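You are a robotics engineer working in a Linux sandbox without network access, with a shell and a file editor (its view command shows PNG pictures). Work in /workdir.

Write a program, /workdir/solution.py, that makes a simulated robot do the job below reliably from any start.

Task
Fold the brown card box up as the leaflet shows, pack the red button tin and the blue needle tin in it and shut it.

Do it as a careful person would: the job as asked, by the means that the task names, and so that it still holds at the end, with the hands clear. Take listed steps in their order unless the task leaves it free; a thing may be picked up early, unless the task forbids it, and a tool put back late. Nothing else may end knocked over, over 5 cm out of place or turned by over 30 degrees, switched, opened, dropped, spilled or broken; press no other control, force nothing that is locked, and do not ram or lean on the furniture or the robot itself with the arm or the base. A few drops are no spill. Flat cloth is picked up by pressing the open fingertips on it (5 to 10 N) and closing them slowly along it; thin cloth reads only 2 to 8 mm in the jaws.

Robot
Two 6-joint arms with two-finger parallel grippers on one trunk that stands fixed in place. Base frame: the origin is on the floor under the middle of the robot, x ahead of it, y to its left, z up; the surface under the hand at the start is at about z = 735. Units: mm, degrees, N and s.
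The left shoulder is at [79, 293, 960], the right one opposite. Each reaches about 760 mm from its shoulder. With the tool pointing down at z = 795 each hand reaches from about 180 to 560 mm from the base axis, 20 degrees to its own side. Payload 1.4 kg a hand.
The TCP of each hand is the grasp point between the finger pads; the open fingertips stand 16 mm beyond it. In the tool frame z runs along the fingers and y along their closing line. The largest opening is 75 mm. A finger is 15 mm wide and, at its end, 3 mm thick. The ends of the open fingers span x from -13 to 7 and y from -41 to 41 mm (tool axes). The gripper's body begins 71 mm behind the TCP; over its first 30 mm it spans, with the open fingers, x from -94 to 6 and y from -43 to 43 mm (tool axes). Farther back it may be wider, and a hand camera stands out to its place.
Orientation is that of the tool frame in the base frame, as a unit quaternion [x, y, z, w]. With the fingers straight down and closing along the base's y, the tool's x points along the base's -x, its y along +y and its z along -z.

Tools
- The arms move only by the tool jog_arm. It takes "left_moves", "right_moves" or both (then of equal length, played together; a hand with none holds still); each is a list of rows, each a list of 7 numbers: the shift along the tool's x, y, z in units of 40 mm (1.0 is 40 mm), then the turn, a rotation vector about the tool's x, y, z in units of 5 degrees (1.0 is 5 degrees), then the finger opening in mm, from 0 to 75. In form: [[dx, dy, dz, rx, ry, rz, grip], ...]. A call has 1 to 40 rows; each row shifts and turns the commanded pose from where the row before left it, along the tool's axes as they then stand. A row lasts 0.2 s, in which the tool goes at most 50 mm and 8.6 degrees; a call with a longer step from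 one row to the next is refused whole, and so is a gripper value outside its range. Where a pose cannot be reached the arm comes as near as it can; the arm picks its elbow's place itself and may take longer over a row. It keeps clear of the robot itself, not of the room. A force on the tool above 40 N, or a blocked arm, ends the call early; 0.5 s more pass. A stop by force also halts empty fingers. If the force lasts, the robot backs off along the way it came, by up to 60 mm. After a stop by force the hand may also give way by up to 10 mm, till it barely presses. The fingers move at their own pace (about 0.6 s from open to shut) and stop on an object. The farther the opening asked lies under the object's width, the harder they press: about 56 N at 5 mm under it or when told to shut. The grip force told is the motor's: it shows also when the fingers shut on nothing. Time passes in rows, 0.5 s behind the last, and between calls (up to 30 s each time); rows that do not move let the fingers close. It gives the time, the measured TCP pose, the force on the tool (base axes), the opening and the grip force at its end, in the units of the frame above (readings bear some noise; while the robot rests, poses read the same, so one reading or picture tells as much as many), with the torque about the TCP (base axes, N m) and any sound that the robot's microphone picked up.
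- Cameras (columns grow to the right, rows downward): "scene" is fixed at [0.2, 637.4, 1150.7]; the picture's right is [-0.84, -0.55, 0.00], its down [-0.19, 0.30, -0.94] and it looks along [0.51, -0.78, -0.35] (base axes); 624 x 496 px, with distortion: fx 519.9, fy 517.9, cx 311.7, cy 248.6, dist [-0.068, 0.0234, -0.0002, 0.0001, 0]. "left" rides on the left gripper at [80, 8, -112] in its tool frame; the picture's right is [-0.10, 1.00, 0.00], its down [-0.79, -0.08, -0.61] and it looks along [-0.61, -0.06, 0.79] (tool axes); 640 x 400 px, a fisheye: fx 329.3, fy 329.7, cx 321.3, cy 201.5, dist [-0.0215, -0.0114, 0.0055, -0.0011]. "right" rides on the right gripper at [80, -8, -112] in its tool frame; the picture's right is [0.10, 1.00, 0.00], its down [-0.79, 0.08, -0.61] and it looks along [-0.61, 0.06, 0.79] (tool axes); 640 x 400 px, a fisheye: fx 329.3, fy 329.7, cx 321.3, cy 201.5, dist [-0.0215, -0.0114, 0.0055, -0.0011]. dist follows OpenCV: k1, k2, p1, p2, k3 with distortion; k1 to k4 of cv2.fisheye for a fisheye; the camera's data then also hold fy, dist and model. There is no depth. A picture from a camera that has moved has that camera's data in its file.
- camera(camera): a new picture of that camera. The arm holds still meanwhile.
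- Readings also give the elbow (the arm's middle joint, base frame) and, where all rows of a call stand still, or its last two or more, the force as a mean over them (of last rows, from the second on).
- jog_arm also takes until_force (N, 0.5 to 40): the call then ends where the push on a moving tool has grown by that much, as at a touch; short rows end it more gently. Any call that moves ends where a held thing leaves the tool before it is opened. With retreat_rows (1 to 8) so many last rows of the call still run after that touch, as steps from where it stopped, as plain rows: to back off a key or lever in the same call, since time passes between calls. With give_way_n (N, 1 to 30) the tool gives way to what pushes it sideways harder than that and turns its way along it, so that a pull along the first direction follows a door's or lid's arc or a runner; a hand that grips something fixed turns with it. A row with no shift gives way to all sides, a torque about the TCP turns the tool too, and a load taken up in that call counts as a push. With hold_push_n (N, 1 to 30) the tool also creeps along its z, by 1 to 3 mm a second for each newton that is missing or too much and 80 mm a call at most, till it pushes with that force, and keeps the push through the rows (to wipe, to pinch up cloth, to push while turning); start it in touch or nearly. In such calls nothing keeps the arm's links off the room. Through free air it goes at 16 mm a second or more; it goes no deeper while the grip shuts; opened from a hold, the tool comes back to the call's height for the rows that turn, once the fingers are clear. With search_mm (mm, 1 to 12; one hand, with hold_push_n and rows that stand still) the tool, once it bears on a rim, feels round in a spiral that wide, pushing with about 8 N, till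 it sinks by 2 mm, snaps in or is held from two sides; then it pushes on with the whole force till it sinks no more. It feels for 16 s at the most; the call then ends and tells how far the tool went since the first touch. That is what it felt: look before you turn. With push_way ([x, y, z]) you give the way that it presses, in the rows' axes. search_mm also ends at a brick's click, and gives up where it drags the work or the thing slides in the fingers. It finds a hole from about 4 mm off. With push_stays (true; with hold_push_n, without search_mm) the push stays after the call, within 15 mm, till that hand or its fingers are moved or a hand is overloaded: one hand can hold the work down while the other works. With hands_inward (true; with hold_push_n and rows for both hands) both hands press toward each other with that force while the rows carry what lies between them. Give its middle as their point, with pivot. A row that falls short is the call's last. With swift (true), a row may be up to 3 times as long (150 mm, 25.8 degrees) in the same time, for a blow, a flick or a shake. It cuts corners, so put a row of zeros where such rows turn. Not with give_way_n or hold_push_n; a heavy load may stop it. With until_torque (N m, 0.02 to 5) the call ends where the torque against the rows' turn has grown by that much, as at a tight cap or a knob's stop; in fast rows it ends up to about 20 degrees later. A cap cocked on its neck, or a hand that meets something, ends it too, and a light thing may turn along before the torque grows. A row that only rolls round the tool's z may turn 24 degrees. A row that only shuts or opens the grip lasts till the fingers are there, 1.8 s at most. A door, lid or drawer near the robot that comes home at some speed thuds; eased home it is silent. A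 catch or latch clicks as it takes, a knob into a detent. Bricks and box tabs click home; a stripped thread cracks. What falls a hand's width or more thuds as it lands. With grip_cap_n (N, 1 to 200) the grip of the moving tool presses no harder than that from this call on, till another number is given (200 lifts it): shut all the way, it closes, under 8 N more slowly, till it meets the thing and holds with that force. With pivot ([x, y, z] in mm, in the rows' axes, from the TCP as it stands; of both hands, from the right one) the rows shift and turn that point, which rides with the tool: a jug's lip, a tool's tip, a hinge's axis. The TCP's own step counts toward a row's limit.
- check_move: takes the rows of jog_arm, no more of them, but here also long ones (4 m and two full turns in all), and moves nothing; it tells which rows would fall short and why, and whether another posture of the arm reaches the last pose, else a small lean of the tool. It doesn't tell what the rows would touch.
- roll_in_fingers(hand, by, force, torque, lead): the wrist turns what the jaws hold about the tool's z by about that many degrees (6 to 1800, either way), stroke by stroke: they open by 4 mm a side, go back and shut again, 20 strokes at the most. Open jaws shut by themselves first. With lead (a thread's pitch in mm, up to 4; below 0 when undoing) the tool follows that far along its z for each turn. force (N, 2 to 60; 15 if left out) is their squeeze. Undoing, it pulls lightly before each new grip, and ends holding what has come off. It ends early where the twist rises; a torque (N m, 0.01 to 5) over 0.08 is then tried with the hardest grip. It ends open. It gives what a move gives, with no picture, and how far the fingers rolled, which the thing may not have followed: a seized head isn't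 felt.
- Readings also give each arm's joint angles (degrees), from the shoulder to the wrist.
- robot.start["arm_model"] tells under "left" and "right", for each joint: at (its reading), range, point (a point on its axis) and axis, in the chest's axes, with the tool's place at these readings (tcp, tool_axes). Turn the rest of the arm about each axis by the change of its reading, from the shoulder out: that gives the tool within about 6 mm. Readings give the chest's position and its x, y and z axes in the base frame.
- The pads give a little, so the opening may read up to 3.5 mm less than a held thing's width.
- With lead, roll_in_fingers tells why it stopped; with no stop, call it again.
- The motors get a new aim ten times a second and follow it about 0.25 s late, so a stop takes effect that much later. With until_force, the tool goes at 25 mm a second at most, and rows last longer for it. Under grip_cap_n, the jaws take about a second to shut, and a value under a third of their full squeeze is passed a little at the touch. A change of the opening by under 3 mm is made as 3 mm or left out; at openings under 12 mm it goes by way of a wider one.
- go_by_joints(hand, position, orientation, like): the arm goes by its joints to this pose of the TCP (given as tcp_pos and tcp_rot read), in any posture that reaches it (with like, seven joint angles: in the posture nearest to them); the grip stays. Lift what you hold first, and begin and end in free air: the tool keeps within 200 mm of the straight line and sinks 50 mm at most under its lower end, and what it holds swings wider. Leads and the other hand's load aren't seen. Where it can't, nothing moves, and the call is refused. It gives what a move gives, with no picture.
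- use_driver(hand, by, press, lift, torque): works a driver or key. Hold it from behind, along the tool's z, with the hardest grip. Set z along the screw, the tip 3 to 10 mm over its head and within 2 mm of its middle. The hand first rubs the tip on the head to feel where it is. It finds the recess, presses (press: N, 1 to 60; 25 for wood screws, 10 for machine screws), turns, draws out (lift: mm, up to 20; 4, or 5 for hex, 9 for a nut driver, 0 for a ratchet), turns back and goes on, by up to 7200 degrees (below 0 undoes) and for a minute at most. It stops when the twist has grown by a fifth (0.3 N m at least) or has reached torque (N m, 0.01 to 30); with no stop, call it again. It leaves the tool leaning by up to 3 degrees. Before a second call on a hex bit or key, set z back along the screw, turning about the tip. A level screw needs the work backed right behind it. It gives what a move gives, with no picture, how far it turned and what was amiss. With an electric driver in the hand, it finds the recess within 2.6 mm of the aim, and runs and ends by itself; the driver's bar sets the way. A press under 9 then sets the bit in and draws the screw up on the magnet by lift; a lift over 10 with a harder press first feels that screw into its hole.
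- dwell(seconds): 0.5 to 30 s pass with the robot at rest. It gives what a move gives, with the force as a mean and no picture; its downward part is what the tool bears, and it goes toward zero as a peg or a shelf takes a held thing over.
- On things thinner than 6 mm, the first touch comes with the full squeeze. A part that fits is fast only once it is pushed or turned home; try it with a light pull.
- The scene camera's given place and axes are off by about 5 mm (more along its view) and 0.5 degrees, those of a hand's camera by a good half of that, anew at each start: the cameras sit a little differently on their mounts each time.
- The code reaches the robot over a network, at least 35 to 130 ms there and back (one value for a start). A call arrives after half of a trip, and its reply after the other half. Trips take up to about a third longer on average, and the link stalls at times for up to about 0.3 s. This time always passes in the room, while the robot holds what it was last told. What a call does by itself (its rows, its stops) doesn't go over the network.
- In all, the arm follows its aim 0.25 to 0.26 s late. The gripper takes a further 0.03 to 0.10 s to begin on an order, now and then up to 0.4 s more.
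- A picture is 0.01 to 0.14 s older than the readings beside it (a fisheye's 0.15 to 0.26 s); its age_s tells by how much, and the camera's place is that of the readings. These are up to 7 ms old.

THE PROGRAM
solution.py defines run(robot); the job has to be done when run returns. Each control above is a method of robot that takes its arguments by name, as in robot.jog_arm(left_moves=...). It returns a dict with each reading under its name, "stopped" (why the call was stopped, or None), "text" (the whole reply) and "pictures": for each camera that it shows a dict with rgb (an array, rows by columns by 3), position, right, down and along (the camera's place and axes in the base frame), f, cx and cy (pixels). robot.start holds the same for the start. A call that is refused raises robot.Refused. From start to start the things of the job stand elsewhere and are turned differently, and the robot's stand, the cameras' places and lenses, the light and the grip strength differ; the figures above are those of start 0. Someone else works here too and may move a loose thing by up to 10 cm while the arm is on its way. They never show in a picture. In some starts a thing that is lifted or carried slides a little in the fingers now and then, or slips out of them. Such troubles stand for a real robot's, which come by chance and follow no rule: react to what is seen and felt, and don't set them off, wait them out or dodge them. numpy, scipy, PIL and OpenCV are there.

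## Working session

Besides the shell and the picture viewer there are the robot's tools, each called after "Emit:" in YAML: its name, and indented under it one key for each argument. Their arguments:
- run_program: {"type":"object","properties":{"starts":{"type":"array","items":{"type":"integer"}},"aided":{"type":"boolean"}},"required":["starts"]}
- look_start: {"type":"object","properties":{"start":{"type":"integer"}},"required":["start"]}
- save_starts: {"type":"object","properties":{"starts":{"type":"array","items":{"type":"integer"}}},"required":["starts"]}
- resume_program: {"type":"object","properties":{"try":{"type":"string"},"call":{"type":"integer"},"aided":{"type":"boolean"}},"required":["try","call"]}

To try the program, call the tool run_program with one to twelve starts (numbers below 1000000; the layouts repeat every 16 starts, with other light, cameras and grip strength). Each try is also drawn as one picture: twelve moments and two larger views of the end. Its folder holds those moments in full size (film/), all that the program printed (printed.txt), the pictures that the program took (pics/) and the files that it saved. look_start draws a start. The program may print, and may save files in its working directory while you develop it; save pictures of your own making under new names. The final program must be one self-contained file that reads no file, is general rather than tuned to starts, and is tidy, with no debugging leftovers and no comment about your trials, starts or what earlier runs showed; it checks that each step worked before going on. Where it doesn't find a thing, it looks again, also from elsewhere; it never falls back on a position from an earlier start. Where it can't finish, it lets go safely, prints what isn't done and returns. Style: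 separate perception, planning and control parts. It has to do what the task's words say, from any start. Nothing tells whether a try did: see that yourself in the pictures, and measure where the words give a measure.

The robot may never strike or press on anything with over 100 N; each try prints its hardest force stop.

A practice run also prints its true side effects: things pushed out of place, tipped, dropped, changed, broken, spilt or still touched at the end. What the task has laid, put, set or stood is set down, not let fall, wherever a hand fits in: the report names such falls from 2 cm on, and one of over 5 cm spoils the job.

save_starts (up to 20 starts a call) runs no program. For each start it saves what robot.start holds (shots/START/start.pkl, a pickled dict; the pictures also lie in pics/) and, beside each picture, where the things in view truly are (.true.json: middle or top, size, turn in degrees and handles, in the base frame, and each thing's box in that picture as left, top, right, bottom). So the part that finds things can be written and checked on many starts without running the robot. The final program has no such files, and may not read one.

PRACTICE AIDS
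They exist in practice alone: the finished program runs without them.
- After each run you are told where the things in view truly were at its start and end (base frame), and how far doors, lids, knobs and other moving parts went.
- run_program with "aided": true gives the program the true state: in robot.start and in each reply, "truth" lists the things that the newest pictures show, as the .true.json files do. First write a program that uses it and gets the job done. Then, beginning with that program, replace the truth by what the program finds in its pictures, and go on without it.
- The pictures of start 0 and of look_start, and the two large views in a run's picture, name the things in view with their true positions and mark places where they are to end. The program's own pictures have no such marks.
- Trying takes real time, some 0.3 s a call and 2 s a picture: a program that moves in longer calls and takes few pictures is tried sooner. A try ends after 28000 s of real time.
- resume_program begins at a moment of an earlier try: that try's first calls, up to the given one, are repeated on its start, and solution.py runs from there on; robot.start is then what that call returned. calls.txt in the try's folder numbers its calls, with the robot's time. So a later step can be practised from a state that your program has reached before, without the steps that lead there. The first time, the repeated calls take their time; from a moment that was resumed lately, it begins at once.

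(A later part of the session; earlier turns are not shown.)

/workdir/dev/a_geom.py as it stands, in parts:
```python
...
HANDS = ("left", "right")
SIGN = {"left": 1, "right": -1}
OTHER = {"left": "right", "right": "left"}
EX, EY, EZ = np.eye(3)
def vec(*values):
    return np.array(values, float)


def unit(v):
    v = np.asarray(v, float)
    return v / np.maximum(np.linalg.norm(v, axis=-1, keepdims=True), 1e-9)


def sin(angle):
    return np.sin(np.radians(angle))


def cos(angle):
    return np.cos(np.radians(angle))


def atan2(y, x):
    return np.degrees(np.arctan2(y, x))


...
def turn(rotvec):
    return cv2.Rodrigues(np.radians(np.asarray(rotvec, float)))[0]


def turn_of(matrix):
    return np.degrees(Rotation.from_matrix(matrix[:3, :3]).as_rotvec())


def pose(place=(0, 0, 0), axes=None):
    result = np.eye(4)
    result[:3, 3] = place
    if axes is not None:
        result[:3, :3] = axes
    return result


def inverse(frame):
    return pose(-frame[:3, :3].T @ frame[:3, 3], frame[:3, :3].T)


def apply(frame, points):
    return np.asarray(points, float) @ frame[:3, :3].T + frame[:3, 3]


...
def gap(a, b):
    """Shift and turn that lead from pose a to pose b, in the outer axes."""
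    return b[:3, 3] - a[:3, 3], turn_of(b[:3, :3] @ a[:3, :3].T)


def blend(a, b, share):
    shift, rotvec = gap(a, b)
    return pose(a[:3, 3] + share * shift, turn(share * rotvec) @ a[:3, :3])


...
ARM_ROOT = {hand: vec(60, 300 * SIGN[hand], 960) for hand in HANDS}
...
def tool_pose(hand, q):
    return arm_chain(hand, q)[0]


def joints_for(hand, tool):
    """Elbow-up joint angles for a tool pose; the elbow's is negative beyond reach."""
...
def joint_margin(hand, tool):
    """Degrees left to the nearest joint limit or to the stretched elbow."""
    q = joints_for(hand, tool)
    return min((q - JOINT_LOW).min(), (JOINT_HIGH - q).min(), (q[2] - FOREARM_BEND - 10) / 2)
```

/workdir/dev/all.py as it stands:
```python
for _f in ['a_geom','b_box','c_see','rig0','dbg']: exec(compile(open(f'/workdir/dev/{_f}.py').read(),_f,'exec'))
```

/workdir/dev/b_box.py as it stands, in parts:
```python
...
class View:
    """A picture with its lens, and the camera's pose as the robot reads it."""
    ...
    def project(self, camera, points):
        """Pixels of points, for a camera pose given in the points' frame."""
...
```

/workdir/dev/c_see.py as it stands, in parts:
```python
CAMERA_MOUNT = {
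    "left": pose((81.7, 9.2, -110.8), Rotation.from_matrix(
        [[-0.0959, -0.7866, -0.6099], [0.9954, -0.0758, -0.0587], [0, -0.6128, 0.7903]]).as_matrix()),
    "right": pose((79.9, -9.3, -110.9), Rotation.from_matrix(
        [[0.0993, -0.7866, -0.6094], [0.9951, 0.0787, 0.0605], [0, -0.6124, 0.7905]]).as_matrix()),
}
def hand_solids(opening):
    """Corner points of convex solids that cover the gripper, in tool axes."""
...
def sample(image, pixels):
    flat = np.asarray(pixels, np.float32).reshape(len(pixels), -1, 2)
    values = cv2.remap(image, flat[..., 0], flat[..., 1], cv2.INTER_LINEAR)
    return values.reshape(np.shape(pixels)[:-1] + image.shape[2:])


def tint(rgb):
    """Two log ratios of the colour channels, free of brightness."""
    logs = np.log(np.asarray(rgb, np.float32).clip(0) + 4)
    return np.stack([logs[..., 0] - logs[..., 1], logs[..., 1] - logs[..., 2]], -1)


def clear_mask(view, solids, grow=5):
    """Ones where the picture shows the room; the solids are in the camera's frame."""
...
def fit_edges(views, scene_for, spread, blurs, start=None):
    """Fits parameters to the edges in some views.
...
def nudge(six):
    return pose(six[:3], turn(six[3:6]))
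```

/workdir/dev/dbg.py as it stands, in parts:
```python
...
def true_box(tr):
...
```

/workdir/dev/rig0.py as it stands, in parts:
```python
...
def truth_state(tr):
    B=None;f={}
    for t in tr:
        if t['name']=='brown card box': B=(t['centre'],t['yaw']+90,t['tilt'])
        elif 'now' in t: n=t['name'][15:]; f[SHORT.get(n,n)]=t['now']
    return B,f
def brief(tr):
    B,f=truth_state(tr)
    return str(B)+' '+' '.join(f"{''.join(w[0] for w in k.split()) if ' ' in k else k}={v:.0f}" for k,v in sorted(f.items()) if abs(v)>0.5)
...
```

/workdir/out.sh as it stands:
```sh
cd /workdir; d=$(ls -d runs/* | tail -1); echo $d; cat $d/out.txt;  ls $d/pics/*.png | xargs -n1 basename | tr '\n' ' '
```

View /workdir/v/a.png

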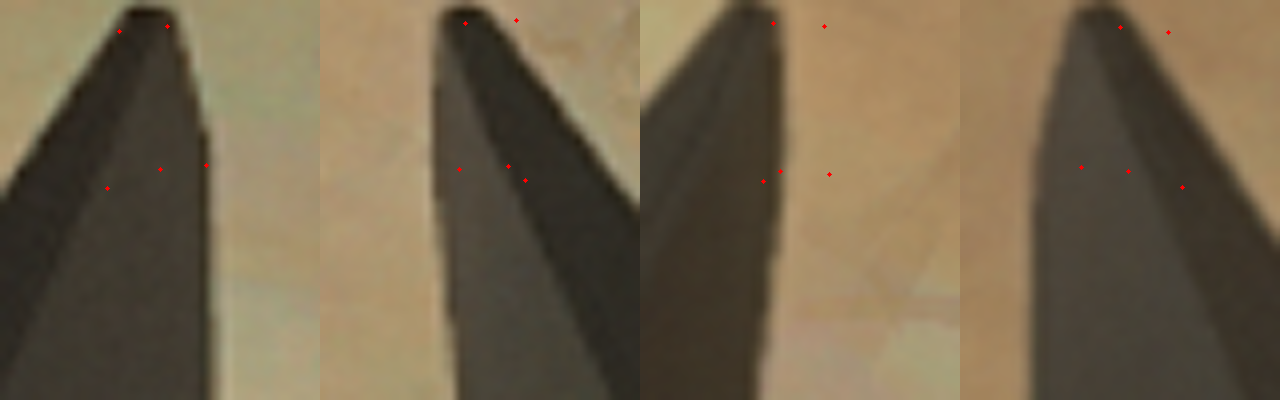

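```bash
cd /workdir; cat > dev/d_cal.py <<'E'
TIP_MARKS = vec((6.5, -39, 16), (6.5, 39, 16))


def find_fingertips(hand, views):
    """Pixels of the open fingers' tips, from views with different backgrounds."""
    view, mount = views[0], CAMERA_MOUNT[hand]
    grey = np.mean([v.rgb.mean(2) / v.rgb[100:250, 180:460].mean() for v in views], 0).astype(np.float32)
    grey = cv2.GaussianBlur(grey, (0, 0), 0.8)
    slope = np.dstack([cv2.Sobel(grey, cv2.CV_32F, 1, 0), cv2.Sobel(grey, cv2.CV_32F, 0, 1)])
    shifts = np.mgrid[-22:22.1:0.25, -22:22.1:0.25].reshape(2, -1).T
    found = []
    for mark, s in zip(TIP_MARKS, (-1, 1)):
        rim = vec((6.5, 42.5, 2), (6.5, 40.3, 16), (6.5, 37.6, 16), (-2, 37.4, 16)) * (1, s, 1)
        corners = view.project(mount, rim)
        total = 0
        for a, b in zip(corners, corners[1:]):
            normal = unit(b - a)[::-1] * (-s, s)
            line = np.linspace(a, b, 10)[1:-1]
            total = total + np.sqrt(np.maximum(sample(slope, line[:, None] + shifts) @ normal, 0)).mean(0)
        found.append(view.project(mount, mark) + shifts[np.argmax(total)])
    return np.array(found)


class ArmModel:
    """What an arm's readings leave out: its joints' zero errors and its camera's seat."""

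    def __init__(self, hand, errors=np.zeros(12)):
        self.hand = hand
        self.errors = errors
        self.mount = nudge(errors[6:]) @ CAMERA_MOUNT[hand]

    def true_pose(self, read):
        return tool_pose(self.hand, joints_for(self.hand, read) + self.errors[:6])

    def read_pose(self, true):
        return tool_pose(self.hand, joints_for(self.hand, true) - self.errors[:6])


def table_pose(x, y, z, yaw):
    return pose((x, y, z), turn(yaw * EZ))


def yaw_of(frame):
    return atan2(frame[1, 0], frame[0, 0])


def calibrate(sightings, fingertips, box):
    """Arm models and the box's pose that explain the sightings of the flat blank.

    A sighting is (hand, read tool pose, tool pose in the box's frame for the
    nominal camera seat, information on the latter).
    """
    spread = np.r_[np.tile([1.5, 1, 1.5, 3, 3, 3, 2.5, 2.5, 2.5, 0.3, 0.3, 0.3], 2), 30, 30, 10, 10]
    noise = np.diag([0.7, 0.7, 0.7, 0.2, 0.2, 0.2]) ** 2
    scales = [np.linalg.cholesky(np.linalg.inv(np.linalg.inv(s[3] + 1e-4 * np.eye(6)) + noise)).T
              for s in sightings]

    def unpack(x):
        return {h: ArmModel(h, x[12 * k:12 * k + 12]) for k, h in enumerate(HANDS)}, box @ table_pose(*x[24:])

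    def misses(x):
        arms, frame = unpack(x)
        out = [x / spread]
        for (hand, read, seen, _), scale in zip(sightings, scales):
            arm = arms[hand]
            error = inverse(frame @ seen) @ arm.true_pose(read) @ nudge(arm.errors[6:])
            out.append(scale @ np.r_[error[:3, 3], turn_of(error)])
        for hand, (view, pixels) in fingertips.items():
            out.append((view.project(arms[hand].mount, TIP_MARKS) - pixels).ravel() / 0.3)
        return np.concatenate(out)

    x = least_squares(misses, np.zeros(len(spread)), loss="soft_l1", f_scale=2, x_scale=spread, ftol=1e-4).x
    return unpack(x)


E
sed -i "s/'c_see',/'c_see','d_cal',/" dev/all.py; cat > dev/t6.py <<'E'
exec(open('dev/all.py').read())
np.set_printoptions(precision=2)
for h in HANDS:
    R=[]
    for i in range(16):
        s=pickle.load(open(f'shots/{i}/start.pkl','rb'));v=View(s['pictures'][h])
        u=find_fingertips(h,[v]);d=u-v.project(CAMERA_MOUNT[h],TIP_MARKS)
        R.append(np.r_[d.mean(0),d[1]-d[0]])
    print(h,np.median(R,0),np.mean(R,0),np.std(R,0))
C=pickle.load(open('dev/cal.pkl','rb'))
for run,D in C.items():
    L=pickle.load(open(f'runs/{run}/log.pkl','rb'));B=true_box(max((e['truth'] for e in L),key=len))
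    tips={h:(View(L[14*k]['pic']),find_fingertips(h,[View(e['pic']) for e in L[14*k:14*k+4]])) for k,h in enumerate(HANDS)}
    for sub in (slice(None),slice(0,None,3),slice(1,None,3)):
        S=[(h,T,inverse(B)@T@nudge(x),I) for h,q,T,x,I,F,M in D if np.abs(x).max()<14][sub]
        t=time.time();arms,B2=calibrate(S,tips,B)
        print(run,B2[:3,3]-B[:3,3],round(yaw_of(B2)-yaw_of(B),2),round(time.time()-t,1));[print('  ',a.errors) for a in arms.values()]
        if sub==slice(None):
            E=np.array([np.r_[(e:=inverse(B2@s[2])@arms[s[0]].true_pose(s[1])@nudge(arms[s[0]].errors[6:]))[:3,3],turn_of(e)] for s in S]);print('  med abs',np.median(np.abs(E),0),np.abs(E).max(0))
E
python3 dev/t6.py
```

```text
left [ 1.94 -3.69  4.38 -0.5 ] [ 1.98 -3.67  3.39 -0.09] [4.43 3.66 3.72 1.8 ]
right [-3.44  0.94  0.88 -0.62] [-4.48  1.09  1.23 -0.42] [2.46 3.95 3.69 0.73]
003_start9 [ 6.14 -2.16  0.73] -0.54 1.4
   [ 1.19 -0.52  0.5  -2.82  2.93  0.52  2.2   0.79 -3.73  0.    0.11 -0.27]
   [-0.25 -0.17 -0.2  -0.99  1.28  1.19  0.47  2.89 -0.95  0.22  0.03  0.05]
  med abs [0.35 0.69 0.86 0.12 0.09 0.11] [3.04 1.7  3.03 0.44 0.54 0.35]
003_start9 [ 5.84 -1.35  0.27] -0.51 0.5
   [ 1.14 -0.57  0.67 -2.93  2.9   0.46  2.2   0.82 -3.66  0.09  0.04 -0.22]
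   [-0.08 -0.14 -0.26 -0.9   1.33  1.21  0.55  2.85 -1.05  0.18  0.    0.06]
003_start9 [ 6.94  0.03 -0.65] -0.41 0.5
   [ 1.06 -0.58  0.78 -2.84  2.94  0.59  2.27  0.83 -3.75  0.05  0.01 -0.28]
   [ 0.01  0.43 -0.53 -1.24  1.41  1.39  0.52  2.86 -0.96  0.17 -0.05  0.05]
003_start5 [-1.55  3.72  0.59] 0.74 1.5
   [-0.59 -0.28  0.68  0.66  0.73 -1.35  0.64 -1.82 -0.28 -0.03 -0.3   0.04]
   [ 0.95 -0.04 -0.21 -0.35  0.75 -1.35 -2.8   1.54  1.44 -0.03 -0.16 -0.09]
  med abs [0.38 0.68 0.78 0.14 0.12 0.1 ] [11.02  2.3   5.18  0.46  0.55  0.54]
003_start5 [-0.21  0.57 -0.48] 0.48 0.6
   [-0.48  0.44 -0.13  0.79  0.94 -1.29  0.63 -1.82 -0.2   0.01 -0.44  0.07]
   [ 0.49 -0.01  0.13 -0.64  0.78 -1.54 -2.86  1.55  1.57  0.   -0.21 -0.07]
003_start5 [-1.83  4.12 -0.64] 0.61 0.5
   [-0.64 -0.34  1.08  0.16  0.69 -1.52  0.47 -1.79 -0.04  0.1  -0.1   0.13]
   [ 0.9  -0.04  0.04 -0.7   0.58 -1.39 -2.7   1.57  1.29  0.09 -0.1  -0.04]
```

```bash
cd /workdir; python3 - <<'E'
s=open('dev/d_cal.py').read()
s=s.replace("vec((6.5, -39, 16), (6.5, 39, 16))","vec((6.5, -39.3, 16), (6.5, 39.3, 16))").replace("vec((6.5, 42.5, 2), (6.5, 40.3, 16), (6.5, 37.6, 16), (-2, 37.4, 16))","vec((6.5, 42.8, 2), (6.5, 40.6, 16), (6.5, 37.9, 16), (-2, 37.7, 16))")
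open('dev/d_cal.py','w').write(s)
E
cat > dev/f_ctl.py <<'E'
# ---------------------------------------------------------------------------
# Control
# ---------------------------------------------------------------------------

ROW_TIME = 0.2


def aim(heading, tilt, roll=0.0):
    """Tool axes for fingers that lean from straight down toward a heading."""
    return turn(heading * EZ) @ turn(-tilt * EY) @ np.diag([-1.0, 1, -1]) @ turn(roll * EZ)


class Arms:
    """Moves both hands along paths of true tool poses in the base frame."""

    def __init__(self, robot):
        self.robot = robot
        self.reading = robot.start
        self.models = {hand: ArmModel(hand) for hand in HANDS}
        self.ordered = {hand: self.read(hand) for hand in HANDS}
        self.grip = {hand: 75.0 for hand in HANDS}

    def read(self, hand):
        axes = Rotation.from_quat(self.reading[hand + "_tcp_rot"]).as_matrix()
        return pose(self.reading[hand + "_tcp_pos"], axes)

    def tool(self, hand):
        return self.models[hand].true_pose(self.read(hand))

    def goal(self, hand):
        return self.models[hand].true_pose(self.ordered[hand])

    def opening(self, hand):
        return self.reading[hand + "_gripper_width"]

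    def force(self, hand):
        return vec(*self.reading[hand + "_force"])

    def follow(self, paths, speed=150.0, **options):
        """paths: for each hand, a list of (pose, opening), either of which may be None."""
        steps = {hand: [(self.goal(hand), self.grip[hand])] for hand in paths}
        for k in range(max(len(path) for path in paths.values())):
            legs = {}
            for hand, path in paths.items():
                start, grip = steps[hand][-1]
                end, new_grip = path[k] if k < len(path) else (None, None)
                legs[hand] = (start, start if end is None else end, grip, grip if new_grip is None else new_grip)
            sizes = [np.linalg.norm(gap(a, b), axis=1) / (speed * ROW_TIME, 8) for a, b, _, _ in legs.values()]
            count = max(1, int(np.ceil(np.max(sizes))))
            for hand, (a, b, grip, new_grip) in legs.items():
                steps[hand] += [(blend(a, b, t), grip + t * (new_grip - grip)) for t in np.arange(1, count + 1) / count]
        for first in range(1, len(steps[hand]), 40):
            self.send({hand: steps[hand][first:first + 40] for hand in paths}, options)
            if self.reading["stopped"]:
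                break
        return self.reading["stopped"]

    def send(self, steps, options):
        moves, ordered = {}, dict(self.ordered)
        for hand, path in steps.items():
            rows = moves[hand + "_moves"] = []
            for tool, grip in path:
                target = self.models[hand].read_pose(tool)
                if joint_margin(hand, target) < 0.5:
                    print("MARGIN", hand, joints_for(hand, target))
                step = inverse(ordered[hand]) @ target
                rows.append([float(v) for v in (*step[:3, 3] / 40, *turn_of(step) / 5, np.clip(grip, 0, 75))])
                ordered[hand] = target
        self.reading = self.robot.jog_arm(**moves, **options)
        for hand, path in steps.items():
            self.ordered[hand] = self.read(hand) if self.reading["stopped"] else ordered[hand]
            self.grip[hand] = path[-1][1]

    def view(self, camera):
        """A new picture, with the parts that the grippers hide marked."""
        view = View(self.robot.camera(camera=camera)["pictures"][camera])
        view.name = camera
        view.pose = view.read_pose
        if camera in HANDS:
            view.read_tool = self.read(camera)
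            view.pose = self.tool(camera) @ self.models[camera].mount
        solids = [apply(inverse(view.pose) @ self.tool(hand), solid)
                  for hand in HANDS for solid in hand_solids(self.opening(hand))]
        view.clear = clear_mask(view, solids)
        return view


def survey_poses(hand, box):
    s = SIGN[hand]
    toward = box[:3, 3] - ARM_ROOT[hand]
    heading = atan2(toward[1], toward[0])
    poses = []
    for swing, tilt, roll, distance, x in ((0, 25, 0, 330, 30), (50, 35, 0, 270, 30), (0, 40, -70, 250, 0),
                                           (-45, 40, -30, 250, -30), (0, 25, 60, 260, 0)):
        axes = aim(heading + s * swing, tilt, s * roll)
        eye = apply(box, (x, 0, 0)) - distance * axes @ unit((-0.4, 0, 0.9))
        poses.append(pose(eye - axes @ CAMERA_MOUNT[hand][:3, 3], axes))
    return [p for p in poses if joint_margin(hand, p) > 2 and p[2, 3] > box[2, 3] + 60]


def survey(arms, box):
    sightings, tips, tints = [], {}, {}
    for hand in HANDS:
        views = []
        for tool in survey_poses(hand, box):
            arms.follow({hand: [(tool, 75), (None, None)], OTHER[hand]: [(PARKED[OTHER[hand]], 75)]}, 220)
            view = arms.view(hand)
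            read = inverse(box) @ view.read_tool
            pixels = view.project(read @ CAMERA_MOUNT[hand], np.mgrid[-70:71:10, -70:71:10, 0:1].reshape(3, -1).T)
            view.card_tint = np.median(tint(sample(view.rgb, pixels[sample(view.clear, pixels) > 0.9])), 0)
            x, information, (search,) = fit_edges([view], lambda p: ([read @ nudge(p) @ CAMERA_MOUNT[hand]], {}),
                                                  [8, 8, 8, 4, 4, 4], [14, 8, 4, 2, 1])
            views.append(view)
            if (search.sure > 0.4).mean() > 0.7:
                sightings.append((hand, view.read_tool, read @ nudge(x), information))
        tips[hand] = views[0], find_fingertips(hand, views)
        tints[hand] = np.median([v.card_tint for v in views], 0)
    arms.models, box = calibrate(sightings, tips, box)
    print(len(sightings), "sightings")
    return box, tints


PARKED = {hand: pose((330, 300 * SIGN[hand], 930), aim(0, 15)) for hand in HANDS}


E
cat > dev/pre.py <<'E'
import pickle, time, os, sys, contextlib, traceback
class Tap:
    """dev wrapper: counts calls, logs pictures with truth"""
    def __init__(s,r,n0=0): s.r=r; s.start=r.start; s.Refused=r.Refused; s.n=n0; s.log=[]; s.last=r.start; s.truth=r.start.get('truth')
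    def __getattr__(s,name):
        def f(**kw):
            s.n+=1
            o=getattr(s.r,name)(**kw); s.truth=o.get('truth',s.truth)
            if name=='camera':
                c=kw['camera']; s.log.append(dict(n=s.n,cam=c,pic=o['pictures'][c],truth=o.get('truth'),read={k:v for k,v in s.last.items() if k not in('pictures','truth','text')}))
            elif 'clock' in o:
                s.last=o
                extra=[l for l in o['text'].split('\n') if not l.startswith(('clock','left_','right_','chest','left joints allow','right joints allow'))]
                if extra: print('   !!',s.n,extra)
            return o
        return f
def mark(name):
    pickle.dump(dict(n=robot.n,B=B,tints=tints,err={h:A.models[h].errors for h in HANDS},ordered=A.ordered,grip=A.grip),open(name+'.pkl','wb')); print('MARK',name,robot.n)
def run(r):
    global A,B,robot,tints
    with open('out.txt','w') as fh, contextlib.redirect_stdout(fh):
        try:
            robot=Tap(r); A=Arms(robot)
            if RESUME:
                st=pickle.load(open('/workdir/runs/'+RESUME+'.pkl','rb'))
                robot.n=st['n'];B=st['B'];tints=st['tints'];A.models={h:ArmModel(h,st['err'][h]) for h in HANDS};A.ordered=st['ordered'];A.grip=st['grip']
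            else:
                B,tints=survey(A,true_box(r.start['truth'])); mark('cal'); print([A.models[h].errors for h in HANDS])
            main()
        except Exception: print(traceback.format_exc())
    pickle.dump(robot.log,open('log.pkl','wb'))
def tip(p,R,off=(0,0,16)): return B@pose(vec(*p)-R@vec(*off),R)
def go(l=None,r=None,lg=None,rg=None,speed=150,say=None,**kw):
    P={}
    for h,t,g in (('left',l,lg),('right',r,rg)):
        if t is not None or g is not None: P[h]=[x if isinstance(x,tuple) else (x,g) for x in (t if isinstance(t,list) else [t])]
    A.follow(P,speed,**kw)
    if say is not None:
        for h in P:
            T=inverse(B)@A.tool(h);G=inverse(B)@A.goal(h)
            print(h[0],robot.n,'tip',apply(T,say),'err',apply(T,say)-apply(G,say),'F',A.force(h)@B[:3,:3],'w',A.opening(h),brief(robot.truth).split(')')[-1])
def look(c,off=None):
    v=A.view(c); s=''
    if off is not None:
        v.card_tint=tints[c];T=inverse(B)@A.tool(c);f=truth_state(robot.truth)[1]
        x,I,(S,)=fit_edges([v],lambda p:([T@nudge(p)@A.models[c].mount],f),[3,3,3,.4,.4,.4],[8,4,2,1])
        s=f'seen tip {apply(T@nudge(x),off)} model {apply(T,off)} {x[3:]} n={(S.sure>.4).sum()}/{len(S.sure)}'
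    print('   >>',robot.n,c,brief(robot.truth),s)
RESUME=None
E
cat > mk.sh <<'E'
cd /workdir; cat dev/a_geom.py dev/b_box.py dev/c_see.py dev/d_cal.py dev/rig0.py dev/dbg.py dev/f_ctl.py dev/pre.py - > solution.py
E
sed -i "s/'dbg'/'dbg','f_ctl'/" dev/all.py
python3 - <<'E'
exec(open('dev/all.py').read())
for b in [(425,-14,-8),(343,-89,8),(455,-79,-13)]:
  for h in HANDS: print([(p[:3,3].round().tolist(),round(joint_margin(h,p))) for p in survey_poses(h,table_pose(b[0],b[1],736.5,b[2]))])
E
sh mk.sh <<'E'
def main():
    RL=aim(-60,25); RR=turn(10*EX)@aim(0,25); o=(6.5,-38,16)
    go(tip((0,50,150),RL),tip((0,-140,150),RR,o),0,75)
    go(tip((0,50,20),RL),tip((0,-130,20),RR,o))
    go(tip((0,50,-2),RL),tip((0,-130,5),RR,o),speed=25)
    look('right',o);look('left',(6.5,0,16))
    for z in (2,0.5,-1,-2.5): go(r=tip((0,-130,z),RR,o),say=o)
    look('right',o)
    for z in (-1,0): go(r=tip((0,-130,z),RR,o),say=o)
    for y in (-125,-119,-113): go(r=tip((0,y,0),RR,o),say=o,speed=15)
    look('right',o)
    for z in (1,2,4,8): go(r=tip((0,y,z),RR,o),say=o,speed=10)
    for a in (20,35,60):
        go(r=tip((0,-76.5-38*cos(a),38*sin(a)),RR,o),speed=20,say=o)
    look('scene'); look('right',o)
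    go(r=tip((0,-130,33),RR,o),speed=50,say=o)
E
```

```text
[([352.0, 58.0, 887.0], 44), ([357.0, -44.0, 832.0], 34), ([355.0, 18.0, 828.0], 40), ([371.0, 74.0, 819.0], 47), ([381.0, 45.0, 843.0], 46)]
[([347.0, -91.0, 886.0], 47), ([357.0, 12.0, 831.0], 38), ([352.0, -41.0, 827.0], 35), ([366.0, -93.0, 817.0], 49), ([379.0, -73.0, 842.0], 48)]
[([290.0, 13.0, 887.0], 45), ([271.0, -87.0, 832.0], 37), ([282.0, -42.0, 828.0], 40), ([309.0, -6.0, 819.0], 46), ([314.0, -22.0, 843.0], 46)]
[([263.0, -155.0, 886.0], 35), ([275.0, -52.0, 831.0], 49), ([269.0, -115.0, 827.0], 11), ([282.0, -176.0, 817.0], 30), ([295.0, -146.0, 842.0], 29)]
[([385.0, -4.0, 887.0], 34), ([385.0, -106.0, 832.0], 22), ([386.0, -43.0, 828.0], 47), ([406.0, 13.0, 819.0], 37), ([414.0, -18.0, 843.0], 36)]
[([367.0, -141.0, 886.0], 48), ([392.0, -41.0, 831.0], 39), ([378.0, -95.0, 827.0], 33), ([384.0, -150.0, 817.0], 50), ([400.0, -130.0, 842.0], 49)]
```

Emit:
run_program:
  starts: [1]
  aided: true

```text
start 1: the program ran to its end; ended at 50 s after 46 calls; force stops 0; side effects: kit box is still touched; picture: runs/007_start1/film.png
truly, at the start (base frame, mm): brown card box middle [425.0, -14.0, 736.0], turned -98.0 degrees; red button tin middle [391.0, 259.0, 744.0], turned -91.0 degrees; brown card box inside top [427.0, -14.0, 738.0], turned -98.0 degrees; blue needle tin middle [417.0, -256.0, 744.0], turned -70.0 degrees; small orange t-shirt middle [601.0, 568.0, 766.0], its own corners (two of the hem, then the upper outer ends) [[569.0, 557.0, 744.0], [595.0, 550.0, 736.0], [659.0, 482.0, 736.0], [574.0, 668.0, 737.0]], the middle of its top edge [645.0, 585.0, 737.0], 21% lying open; brown card box left front ear middle [337.0, 100.0, 736.0], turned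 to -0.0 degrees (shut 90.0, open 0.0); brown card box right front ear middle [310.0, -101.0, 736.0], turned to -0.0 degrees (shut 90.0, open 0.0); small folded t-shirt middle [408.0, 827.0, 766.0], turned -89.0 degrees
truly, at the end (base frame, mm): brown card box middle [425.0, -14.0, 736.0], turned -98.0 degrees; red button tin middle [391.0, 259.0, 744.0], turned -91.0 degrees; brown card box inside top [427.0, -14.0, 738.0], turned -98.0 degrees; blue needle tin middle [417.0, -256.0, 744.0], turned -70.0 degrees; brown card box left side middle [439.0, 86.0, 736.0], turned to 0.0 degrees (shut 90.0, open 0.0); brown card box right side middle [412.0, -114.0, 737.0], turned to -0.0 degrees (shut 90.0, open 0.0); brown card box left front ear middle [337.0, 100.0, 737.0], turned to 0.0 degrees (shut 90.0, open 0.0); brown card box right front ear middle [310.0, -101.0, 737.0], turned to -0.0 degrees (shut 90.0, open 0.0); brown card box front wall middle [325.0, -1.0, 737.0], turned to 0.0 degrees (shut 90.0, open 0.0); brown card box left back ear middle [539.0, 72.0, 736.0], turned to 0.0 degrees (shut 90.0, open 0.0); brown card box right back ear middle [512.0, -128.0, 736.0], turned to 0.0 degrees (shut 90.0, open 0.0); brown card box back wall middle [526.0, -28.0, 736.0], turned to 0.0 degrees (shut 90.0, open 0.0); brown card box wall top middle [297.0, 3.0, 737.0], turned to -0.0 degrees (shut 90.0, open 0.0); brown card box inner wall middle [270.0, 7.0, 737.0], turned to -0.0 degrees (shut 90.0, open 0.0); brown card box left lid wing middle [636.0, 49.0, 736.0], turned to 0.0 degrees (shut 90.0, open 0.0); brown card box lid middle [621.0, -40.0, 737.0], turned to -0.0 degrees (shut 90.0, open 0.0)
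truly, parts that move: brown card box left front ear turns from 90 (shut) to 0 (open) degrees: -0 at the start, -0 to -0 on the way, 0 at the end; brown card box right front ear turns from 90 (shut) to 0 (open) degrees: -0 at the start, -0 to -0 on the way, -0 at the end; brown card box front wall turns from 90 (shut) to 0 (open) degrees: -0 at the start, -0 to -0 on the way, 0 at the end; brown card box wall top turns from 90 (shut) to 0 (open) degrees: -0 at the start, -0 to -0 on the way, -0 at the end; brown card box left side turns from 90 (shut) to 0 (open) degrees: -0 at the start, -0 to -0 on the way, 0 at the end; brown card box inner wall turns from 90 (shut) to 0 (open) degrees: 0 at the start, 0 to 0 on the way, -0 at the end; brown card box right side turns from 90 (shut) to 0 (open) degrees: -0 at the start, -0 to -0 on the way, -0 at the end; brown card box left back ear turns from 90 (shut) to 0 (open) degrees: 0 at the start, 0 to 0 on the way, 0 at the end
```

```bash
sh /workdir/out.sh
```

```text
runs/007_start1
9 sightings
MARK cal 20
[array([ 1.6, -0.2,  0.8, -1.2,  0.5, -2.7, -5.7, -0.3, -0.4, -0. , -0.3, -0.1]), array([-1.5,  0.5,  0.8,  1.4, -1.3, -4.8, -4.3,  2. ,  3.7, -0.1, -0.2,  0.1])]
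   >> 24 right ([425.0, -14.0, 736.0], -8.0, 0)  seen tip [  -0.  -131.3    7.3] model [  -1.4 -130.     5.9] [-0.   0.2 -0.1] n=152/161
   >> 25 left ([425.0, -14.0, 736.0], -8.0, 0)  seen tip [-3.5 55.3  1.5] model [-3.9 55.5 -0. ] [-0.3 -0.1  0.1] n=201/207
r 26 tip [  -0.8 -129.9    3.6] err [-0.8  0.1  1.6] F [-1.  -0.4  1.5] w 74.9  
r 27 tip [  -1.3 -130.3    1.6] err [-1.3 -0.3  1.1] F [ 0.5  1.4 -0.1] w 74.9  
r 28 tip [  -1.  -130.1    0.2] err [-1.  -0.1  1.2] F [-0.8 -0.7  1.3] w 74.9  
r 29 tip [  -1.4 -130.1   -0.9] err [-1.4 -0.1  1.6] F [-0.8 -0.7  2.5] w 74.9  
   >> 30 right ([425.0, -14.0, 736.0], -8.0, 0)  seen tip [  -0.2 -131.1    0.9] model [  -1.4 -130.1   -0.9] [-0.1  0.2  0. ] n=148/157
r 31 tip [  -1.2 -130.4   -0.9] err [-1.2 -0.4  0.1] F [ 0.7  0.1 -2. ] w 74.9  
r 32 tip [  -1.1 -130.5   -0.4] err [-1.1 -0.5 -0.4] F [ 0.8  0.8 -2. ] w 74.9  
r 33 tip [   0.3 -125.1    1.4] err [ 0.3 -0.1  1.4] F [-1.9 -2.1  0.2] w 74.9  
r 34 tip [   0.4 -118.4    1.1] err [0.4 0.6 1.1] F [-1.8 -2.7  1.4] w 74.9  
r 35 tip [  -0.1 -112.7    0.9] err [-0.1  0.3  0.9] F [-2.5 -3.   0.9] w 74.9  
   >> 36 right ([425.0, -14.0, 736.0], -8.0, 0)  seen tip [   1.6 -114.4    2.3] model [  -0.1 -112.7    0.9] [-0.   0.1 -0. ] n=126/133
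r 37 tip [   0.7 -112.5    2. ] err [0.7 0.5 1. ] F [ 0.1  1.1 -1.2] w 74.9  
r 38 tip [   0.2 -112.8    2. ] err [ 0.2  0.2 -0. ] F [ 1.1 -0.  -0.7] w 74.9  
r 39 tip [  -1.1 -112.9    3.1] err [-1.1  0.1 -0.9] F [ 0.9  0.  -1.6] w 74.9  
r 40 tip [  -0.9 -113.1    7.1] err [-0.9 -0.1 -0.9] F [ 0.1  0.2 -3. ] w 74.9  
r 41 tip [  -1.3 -113.1   11.3] err [-1.3 -0.9 -1.7] F [ 0.5 -0.4 -2.2] w 74.9  
r 42 tip [  -1.6 -107.6   20.5] err [-1.6  0.1 -1.3] F [ 0.1 -1.8 -2.3] w 74.9  
r 43 tip [ -1.  -95.1  32.2] err [-1.   0.4 -0.7] F [-0.4 -1.4 -1.1] w 74.9  
   >> 44 scene ([425.0, -14.0, 736.0], -8.0, 0)  
   >> 45 right ([425.0, -14.0, 736.0], -8.0, 0)  seen tip [  0.1 -97.1  33.1] model [ -1.  -95.1  32.2] [ 0.   0.2 -0. ] n=120/120
r 46 tip [  -2.5 -131.2   31.7] err [-2.5 -1.2 -1.3] F [ 3.2  3.3 -1.8] w 74.9  
000_left.png 000_right.png 000_scene.png 002_left.png 005_left.png 007_left.png 009_left.png 012_left.png 015_right.png 017_right.png 019_right.png 022_right.png 024_right.png 029_right.png 030_left.png 036_right.png 043_right.png 052_scene.png 053_right.png 
```

```bash
cd /workdir; sh mk.sh <<'E'
RESUME='007_start1/cal'
def main():
    RL=aim(-60,25); RR=turn(10*EX)@aim(0,25); o=(6.5,-38,16)
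    go(tip((0,50,150),RL),tip((0,-140,150),RR,o),0,75)
    go(tip((0,50,20),RL),tip((0,-130,20),RR,o))
    go(tip((0,50,-3),RL),tip((0,-130,5),RR,o),speed=25,say=o)
    for lean,tilt in ((10,25),(30,25),(50,15)):
        RR=turn(lean*EX)@aim(0,tilt)
        go(r=tip((0,-129,15),RR,o),speed=50)
        for z in (3,-3,-4.5,-6): go(r=tip((0,-128,z),RR,o),say=o,speed=25)
        look('right',o)
        for z in (-2.5,): go(r=tip((0,-128,z),RR,o),say=o)
        for y in (-122,-112): go(r=tip((0,y,z),RR,o),say=o,speed=15)
        look('right',o)
        for z in (-1,1,4,8): go(r=tip((0,y,z),RR,o),say=o,speed=10)
        if truth_state(robot.truth)[1]['right side']>3: break
    else: return
    for a in (20,35,60):
        go(r=tip((0,-76.5-38*cos(a),38*sin(a)),RR,o),speed=20,say=o)
    look('scene'); look('right',o)
    go(r=tip((0,-130,33),RR,o),speed=50,say=o)
    mark('up')
E
```

```text
(no output)
```

Emit:
resume_program:
  try: "007_start1"
  call: 20
  aided: true

```text
start 1: the program ran to its end; ended at 62 s after 37 calls; force stops 0; side effects: kit box is still touched; picture: runs/008_start1/film.png
truly, at the start (base frame, mm): brown card box middle [425.0, -14.0, 736.0], turned -98.0 degrees; red button tin middle [391.0, 259.0, 744.0], turned -91.0 degrees; brown card box inside top [427.0, -14.0, 738.0], turned -98.0 degrees; blue needle tin middle [417.0, -256.0, 744.0], turned -70.0 degrees; small orange t-shirt middle [601.0, 568.0, 766.0], its own corners (two of the hem, then the upper outer ends) [[569.0, 557.0, 744.0], [595.0, 550.0, 736.0], [659.0, 482.0, 736.0], [574.0, 668.0, 737.0]], the middle of its top edge [645.0, 585.0, 737.0], 21% lying open; brown card box left front ear middle [337.0, 100.0, 736.0], turned to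 -0.0 degrees (shut 90.0, open 0.0); brown card box right front ear middle [310.0, -101.0, 736.0], turned to -0.0 degrees (shut 90.0, open 0.0); small folded t-shirt middle [408.0, 827.0, 766.0], turned -89.0 degrees
truly, at the end (base frame, mm): brown card box middle [426.0, -14.0, 736.0], turned -98.0 degrees; red button tin middle [391.0, 259.0, 744.0], turned -91.0 degrees; brown card box inside top [427.0, -15.0, 738.0], turned -98.0 degrees; blue needle tin middle [417.0, -256.0, 744.0], turned -70.0 degrees; brown card box left side middle [439.0, 86.0, 737.0], turned to 0.0 degrees (shut 90.0, open 0.0); brown card box right side middle [412.0, -115.0, 737.0], turned to 1.0 degrees (shut 90.0, open 0.0); brown card box left front ear middle [338.0, 99.0, 737.0], turned to 0.0 degrees (shut 90.0, open 0.0); brown card box front wall middle [325.0, -1.0, 737.0], turned to 0.0 degrees (shut 90.0, open 0.0); brown card box left back ear middle [539.0, 72.0, 737.0], turned to 0.0 degrees (shut 90.0, open 0.0); brown card box right front ear middle [310.0, -101.0, 737.0], turned to 0.0 degrees (shut 90.0, open 0.0); brown card box back wall middle [526.0, -28.0, 736.0], turned to 0.0 degrees (shut 90.0, open 0.0); brown card box right back ear middle [512.0, -128.0, 737.0], turned to 0.0 degrees (shut 90.0, open 0.0); brown card box wall top middle [298.0, 3.0, 737.0], turned to -0.0 degrees (shut 90.0, open 0.0); brown card box inner wall middle [270.0, 7.0, 737.0], turned to -0.0 degrees (shut 90.0, open 0.0); brown card box left lid wing middle [636.0, 49.0, 737.0], turned to 0.0 degrees (shut 90.0, open 0.0); brown card box lid middle [621.0, -41.0, 737.0], turned to -0.0 degrees (shut 90.0, open 0.0)
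truly, parts that move: brown card box left front ear turns from 90 (shut) to 0 (open) degrees: -0 at the start, -0 to -0 on the way, 0 at the end; brown card box right front ear turns from 90 (shut) to 0 (open) degrees: -0 at the start, -0 to -0 on the way, 0 at the end; brown card box front wall turns from 90 (shut) to 0 (open) degrees: -0 at the start, -0 to -0 on the way, 0 at the end; brown card box wall top turns from 90 (shut) to 0 (open) degrees: -0 at the start, -0 to -0 on the way, -0 at the end; brown card box left side turns from 90 (shut) to 0 (open) degrees: -0 at the start, -0 to -0 on the way, 0 at the end; brown card box inner wall turns from 90 (shut) to 0 (open) degrees: 0 at the start, 0 to 0 on the way, -0 at the end; brown card box right side turns from 90 (shut) to 0 (open) degrees: -0 at the start, -0 to 3.3 on the way, 1 at the end; brown card box left back ear turns from 90 (shut) to 0 (open) degrees: 0 at the start, 0 to 0 on the way, 0 at the end
```

```bash
sh /workdir/out.sh
```

```text
runs/008_start1
l 23 tip [-37.   36.5  -0.6] err [-1.2  0.4  5.1] F [-3.8  2.   9.3] w 0.0  
r 23 tip [  -1.5 -130.4    6. ] err [-1.5 -0.4  1. ] F [-0.2 -0.3  2.1] w 74.9  
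r 25 tip [  -1.4 -128.6    4.4] err [-1.4 -0.6  1.4] F [-0.7 -0.3  2. ] w 74.9  
r 26 tip [  -1.6 -128.3   -1.8] err [-1.6 -0.3  1.2] F [-1.5 -0.5  1.7] w 74.9  
r 27 tip [  -1.2 -128.5   -2.3] err [-1.2 -0.5  2.2] F [-1.3 -0.4  2.8] w 74.9  
r 28 tip [  -1.1 -128.9   -3.2] err [-1.1 -0.9  2.8] F [-3.8 -1.8  9.9] w 74.9  
   >> 29 right ([425.0, -14.0, 736.0], -8.0, 0)  seen tip [  -0.1 -129.2   -0.7] model [  -1.1 -128.9   -3.2] [-0.   0.1 -0.2] n=140/148
r 30 tip [  -1.  -128.5   -2.5] err [-1.  -0.5 -0. ] F [-2.2 -0.4  3.3] w 74.9  
r 31 tip [  -0.3 -124.    -1.8] err [-0.3 -2.   0.7] F [-2.8 -4.3  3.3] w 74.9  
r 32 tip [  -0.2 -122.4   -2. ] err [ -0.2 -10.4   0.5] F [-0.7 -5.5  0.5] w 74.9  
   >> 33 right ([425.0, -14.0, 736.0], -8.0, 0)  seen tip [   1.5 -125.5   -0.5] model [  -0.2 -122.4   -2. ] [ 0.4  0.1 -0. ] n=119/126
r 34 tip [  -0.2 -122.3   -1.5] err [ -0.2 -10.3  -0.5] F [-1.1 -3.9 -0.3] w 74.9  
r 35 tip [  -0.  -122.3   -0.9] err [ -0.  -10.3  -1.9] F [ 1.4 -4.3 -1.6] w 74.9  rs=1
r 36 tip [   0.1 -122.2    1.4] err [  0.1 -10.2  -2.6] F [ 1.1 -2.  -3.3] w 74.9  rs=3
r 37 tip [  -2.5 -115.7    5.9] err [-2.5 -3.7 -2.1] F [ 0.8  0.7 -1.7] w 74.9  rs=1
r 39 tip [  -0.7 -129.     3.1] err [-0.7 -1.   0.1] F [ 0.2 -0.5  1.4] w 74.9  rs=1
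r 40 tip [  -0.9 -129.2   -1.6] err [-0.9 -1.2  1.4] F [-2.9 -2.   7.2] w 74.9  rs=1
r 41 tip [  -1.2 -128.9   -2.1] err [-1.2 -0.9  2.4] F [-5.4 -6.3 15.7] w 74.9  rs=1
r 42 tip [  -1.4 -128.7   -2.8] err [-1.4 -0.7  3.2] F [-6.8 -6.2 18.6] w 74.9  rs=1
   >> 43 right ([425.0, -14.0, 736.0], -8.0, 0) rs=1 seen tip [   0.1 -130.2   -0.2] model [  -1.4 -128.7   -2.8] [-0.  -0.3 -0.1] n=150/154
r 44 tip [  -0.9 -128.9   -1.7] err [-0.9 -0.9  0.8] F [-1.5 -2.1  6.4] w 74.9  rs=1
r 45 tip [  -1.6 -127.5   -2.5] err [-1.6 -5.5  0. ] F [-4.7 -8.8 17.6] w 74.9  rs=1
r 46 tip [  -1.7 -126.5   -3.2] err [ -1.7 -14.5  -0.7] F [ -9.9 -14.7  26.3] w 74.9  rs=1
   >> 47 right ([425.0, -14.0, 736.0], -8.0, 0) rs=1 seen tip [   0.2 -130.    -0.4] model [  -1.7 -126.5   -3.2] [ 0.1 -0.4 -0.1] n=147/149
r 48 tip [  -1.6 -126.6   -2.9] err [ -1.6 -14.6  -1.9] F [ -8.2 -14.4  24.4] w 74.9  rs=1
r 49 tip [  -1.7 -126.8   -2. ] err [ -1.7 -14.8  -3. ] F [-1.8 -8.9 16.4] w 74.9  rs=1
r 50 tip [  -1.  -126.2   -0.8] err [ -1.  -14.2  -4.8] F [ 2.2 -0.5 -2.6] w 74.9  rs=1
r 51 tip [  -1.5 -122.8    2.7] err [ -1.5 -10.8  -5.3] F [ 1.6 -2.4 -4.4] w 74.9  rs=3
r 52 tip [  -1.2 -115.3   10.6] err [-1.2 -3.1 -2.4] F [ 2.2  1.2 -3.5] w 74.9  rs=1
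r 53 tip [   0.2 -108.3   20.4] err [ 0.2 -0.6 -1.4] F [-0.9 -0.6 -2.4] w 74.9  rs=1
r 54 tip [ -0.5 -95.4  31.8] err [-0.5  0.1 -1.1] F [ 0.5 -0.5 -2.5] w 74.9  rs=1
   >> 55 scene ([426.0, -14.0, 736.0], -8.0, 0) rs=1 
   >> 56 right ([426.0, -14.0, 736.0], -8.0, 0) rs=1 seen tip [ -0.3 -97.3  32.4] model [ -0.5 -95.4  31.8] [ 0.1 -0.1 -0.1] n=126/127
r 57 tip [  -2.  -130.5   31. ] err [-2.  -0.5 -2. ] F [ 3.1  1.6 -0.4] w 74.9  rs=1
MARK up 57
025_right.png 036_right.png 041_right.png 052_right.png 057_right.png 066_scene.png 067_right.png 
```

```bash
cd /workdir; sh mk.sh <<'E'
RESUME='007_start1/cal'
def main():
    RL=aim(-60,35); RR=turn(10*EX)@aim(0,25); o=(6.5,-38,16)
    go(tip((0,50,150),RL),tip((0,-140,150),RR,o),0,75)
    go(tip((0,50,20),RL),tip((0,-130,20),RR,o))
    go(tip((0,50,-3),RL),tip((0,-130,5),RR,o),speed=25,say=o)
    for lean,tilt,push,sp in ((10,25,14,30),(10,25,25,30),(5,25,35,30)):
        RR=turn(lean*EX)@aim(0,tilt)
        go(r=tip((0,-129,15),RR,o),speed=50)
        go(r=[tip((0,-128,z),RR,o) for z in (-4.5,-2.5)],say=o,speed=25)
        go(r=tip((0,-123+push,-2.5),RR,o),say=o,speed=25)
        go(r=tip((0,-123+push,20),RR,o),say=o,speed=sp)
        if truth_state(robot.truth)[1]['right side']>6: break
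    else: return
    mark('up')
    look('right',o)
    go(r=tip((0,-130,20),RR,o),speed=50,say=o)
    for y in (-95,-80,-70,-60):
        go(r=tip((0,y,15),RR,o),speed=50,say=o)
        go(r=tip((0,-115,15),RR,o),speed=50,say=o)
    look('scene')
E
```

```text
(no output)
```

Emit:
resume_program:
  try: "007_start1"
  call: 20
  aided: true

```text
start 1: the program ran to its end; ended at 64 s after 26 calls; force stops 0; side effects: kit box is still touched; picture: runs/009_start1/film.png
truly, at the start (base frame, mm): brown card box middle [425.0, -14.0, 736.0], turned -98.0 degrees; red button tin middle [391.0, 259.0, 744.0], turned -91.0 degrees; brown card box inside top [427.0, -14.0, 738.0], turned -98.0 degrees; blue needle tin middle [417.0, -256.0, 744.0], turned -70.0 degrees; small orange t-shirt middle [601.0, 568.0, 766.0], its own corners (two of the hem, then the upper outer ends) [[569.0, 557.0, 744.0], [595.0, 550.0, 736.0], [659.0, 482.0, 736.0], [574.0, 668.0, 737.0]], the middle of its top edge [645.0, 585.0, 737.0], 21% lying open; brown card box left front ear middle [337.0, 100.0, 736.0], turned to -0.0 degrees (shut 90.0, open 0.0); brown card box right front ear middle [310.0, -101.0, 736.0], turned to -0.0 degrees (shut 90.0, open 0.0); small folded t-shirt middle [408.0, 827.0, 766.0], turned -89.0 degrees
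truly, at the end (base frame, mm): brown card box middle [427.0, -15.0, 736.0], turned -98.0 degrees; red button tin middle [391.0, 259.0, 744.0], turned -91.0 degrees; brown card box inside top [429.0, -16.0, 738.0], turned -98.0 degrees; blue needle tin middle [417.0, -256.0, 744.0], turned -70.0 degrees; brown card box right side middle [413.0, -116.0, 737.0], turned to -0.0 degrees (shut 90.0, open 0.0); brown card box left side middle [441.0, 85.0, 737.0], turned to 1.1 degrees (shut 90.0, open 0.0); brown card box right front ear middle [312.0, -101.0, 737.0], turned to 0.7 degrees (shut 90.0, open 0.0); brown card box left front ear middle [339.0, 99.0, 737.0], turned to 0.0 degrees (shut 90.0, open 0.0); brown card box front wall middle [327.0, -2.0, 737.0], turned to 0.3 degrees (shut 90.0, open 0.0); brown card box right back ear middle [513.0, -129.0, 737.0], turned to 0.3 degrees (shut 90.0, open 0.0); brown card box left back ear middle [540.0, 71.0, 737.0], turned to 0.0 degrees (shut 90.0, open 0.0); brown card box back wall middle [527.0, -29.0, 736.0], turned to 0.0 degrees (shut 90.0, open 0.0); brown card box wall top middle [299.0, 2.0, 737.0], turned to -0.0 degrees (shut 90.0, open 0.0); brown card box inner wall middle [272.0, 6.0, 737.0], turned to -0.0 degrees (shut 90.0, open 0.0); brown card box right lid wing middle [613.0, -132.0, 737.0], turned to -0.0 degrees (shut 90.0, open 0.0); brown card box left lid wing middle [638.0, 47.0, 737.0], turned to 0.1 degrees (shut 90.0, open 0.0)
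truly, parts that move: brown card box left front ear turns from 90 (shut) to 0 (open) degrees: -0 at the start, -0 to -0 on the way, 0 at the end; brown card box right front ear turns from 90 (shut) to 0 (open) degrees: -0 at the start, -0 to 0.7 on the way, 0.7 at the end; brown card box right side turns from 90 (shut) to 0 (open) degrees: -0 at the start, -0 to 12 on the way, -0 at the end; brown card box front wall turns from 90 (shut) to 0 (open) degrees: -0 at the start, -0 to 0.4 on the way, 0.3 at the end; brown card box wall top turns from 90 (shut) to 0 (open) degrees: -0 at the start, -0 to -0 on the way, -0 at the end; brown card box right back ear turns from 90 (shut) to 0 (open) degrees: 0 at the start, 0 to 0.3 on the way, 0.3 at the end; brown card box inner wall turns from 90 (shut) to 0 (open) degrees: 0 at the start, 0 to 0 on the way, -0 at the end; brown card box back wall turns from 90 (shut) to 0 (open) degrees: -0 at the start, -0 to 1 on the way, 0 at the end
```

```bash
sh /workdir/out.sh
```

```text
runs/009_start1
l 23 tip [-37.2  34.9  -0.8] err [-1.7 -0.7  6. ] F [-6.4  3.1 12. ] w 0.0  
r 23 tip [  -1.3 -130.5    5.9] err [-1.3 -0.5  0.9] F [-1.  -2.   1.2] w 74.9  
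r 25 tip [  -1.4 -128.6   -2.4] err [-1.4 -0.6  0.1] F [-1.4 -1.2  3.5] w 74.9  
r 26 tip [  -1.4 -122.3   -2. ] err [ -1.4 -13.3   0.5] F [-0.8 -4.   2.5] w 74.9  
r 27 tip [  -0.5 -111.2   18.6] err [-0.5 -2.2 -1.4] F [ 0.6 -0.  -1.3] w 74.9  rs=1
r 29 tip [  -0.7 -128.7   -2.7] err [-0.7 -0.7 -0.2] F [-0.5 -1.2  3.9] w 74.9  rs=1
r 30 tip [  -0.3 -121.6   -2.4] err [ -0.3 -23.6   0.1] F [-1.2 -9.5  3.9] w 74.9  
r 31 tip [  -2.4 -103.9   17.7] err [-2.4 -5.9 -2.3] F [ 0.3  0.  -1.5] w 74.9  ls=1
r 33 tip [  -1.  -128.7   -2.6] err [-1.  -0.7 -0.1] F [-2.2 -1.4  2.4] w 74.9  ls=1
r 34 tip [  -0.4 -120.8    3.3] err [ -0.4 -32.8   5.8] F [ -2.9 -12.6  10.6] w 74.9  ls=1 rs=8
r 35 tip [   0.2 -118.6   18.8] err [  0.2 -30.6  -1.2] F [ 2.9 -5.8 -4.9] w 74.9  back=1 ls=3 rs=12
MARK up 35
   >> 36 right ([426.0, -14.0, 740.0], -8.0, 3) back=1 ls=3 rs=12 seen tip [  -0.6 -123.2   12.6] model [   0.2 -118.6   18.8] [-1.2  0.9  1. ] n=101/110
r 37 tip [  -1.6 -131.4   18.2] err [-1.6 -1.4 -1.8] F [ 2.2  2.9 -2.1] w 74.9  ls=1 rfe=1
r 38 tip [ -0.5 -95.   15.2] err [-0.5  0.   0.2] F [-2.3 -1.8  0. ] w 74.9  ls=1 rfe=1
r 39 tip [  -1.1 -116.3   13.5] err [-1.1 -1.3 -1.5] F [ 2.2  3.5 -2.2] w 74.9  ls=1 rfe=1
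r 40 tip [ -0.  -82.1  15.2] err [-0.  -2.1  0.2] F [-2.2 -4.   1.4] w 74.9  ls=1 rfe=1
r 41 tip [  -1.7 -116.8   13.2] err [-1.7 -1.8 -1.8] F [ 1.7  2.7 -1.5] w 74.9  ls=1 rfe=1
r 42 tip [ -0.5 -80.   15. ] err [ -0.5 -10.   -0. ] F [-1.4 -6.7  0.2] w 74.9  ls=1 rfe=1
r 43 tip [  -1.8 -116.2   13.1] err [-1.8 -1.2 -1.9] F [ 1.6  2.9 -1.3] w 74.9  ls=1 rfe=1
r 44 tip [ -1.8 -78.4  15. ] err [ -1.8 -18.4  -0. ] F [ -0.3 -10.8   1.5] w 74.5  ls=1 rfe=1
r 45 tip [  -1.8 -115.9   13.2] err [-1.8 -0.9 -1.8] F [ 2.8  1.8 -0.4] w 74.9  ls=1 rfe=1
   >> 46 scene ([427.0, -15.0, 736.0], -8.0, 0) ls=1 rfe=1 
026_right.png 046_right.png 058_scene.png 
```

```bash
cd /workdir; python3 - <<'E'
s=open('dev/pre.py').read()
s=s.replace("    A.follow(P,speed,**kw)\n","    A.follow(P,speed,**kw)\n    MOVES.append((dict(A.ordered),{k:v for k,v in A.reading.items() if k!='text'}))\n")
s=s.replace("RESUME=None","RESUME=None\nMOVES=[]").replace("    pickle.dump(robot.log,open('log.pkl','wb'))","    pickle.dump(robot.log,open('log.pkl','wb')); pickle.dump(MOVES,open('moves.pkl','wb'))")
open('dev/pre.py','w').write(s)
E
sh mk.sh <<'E'
RESUME='007_start1/cal'
def main():
    RL=aim(-80,35); RR=turn(-15*EY)@aim(90,25); o=(6.5,38,16)
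    go(tip((0,40,150),RL),tip((-136,-100,150),RR,o),0,75)
    go(tip((0,40,20),RL),tip((-136,-100,20),RR,o))
    go(tip((0,40,-3),RL),tip((-136,-100,5),RR,o),speed=25,say=o)
    for push in (10,18):
        go(r=tip((-136,-100,15),RR,o),speed=50)
        go(r=[tip((-136,-100,z),RR,o) for z in (-4.5,)],say=o,speed=25)
        go(r=[tip((-136,-100,z),RR,o) for z in (-2,)],say=o,speed=25)
        go(r=tip((-132+push,-100,-2),RR,o),say=o,speed=25)
        go(r=[tip((-73-59*cos(a)+push,-100,-2+59*sin(a)),RR,o) for a in (10,20,30,40)],say=o,speed=30)
        if truth_state(robot.truth)[1]['right front ear']>6: break
    else: return
    mark('up')
    look('right',o)
    go(r=tip((-140,-100,20),RR,o),speed=50,say=o)
    for x in (-95,-80,-70,-60,-45):
        go(r=[tip((-132,-100,3),RR,o),tip((-110,-100,10),RR,o),tip((x,-100,20),RR,o)],speed=50,say=o)
        go(r=tip((-135,-100,15),RR,o),speed=50,say=o)
    robot.dwell(seconds=30)
    look('scene')
E
```

```text
(no output)
```

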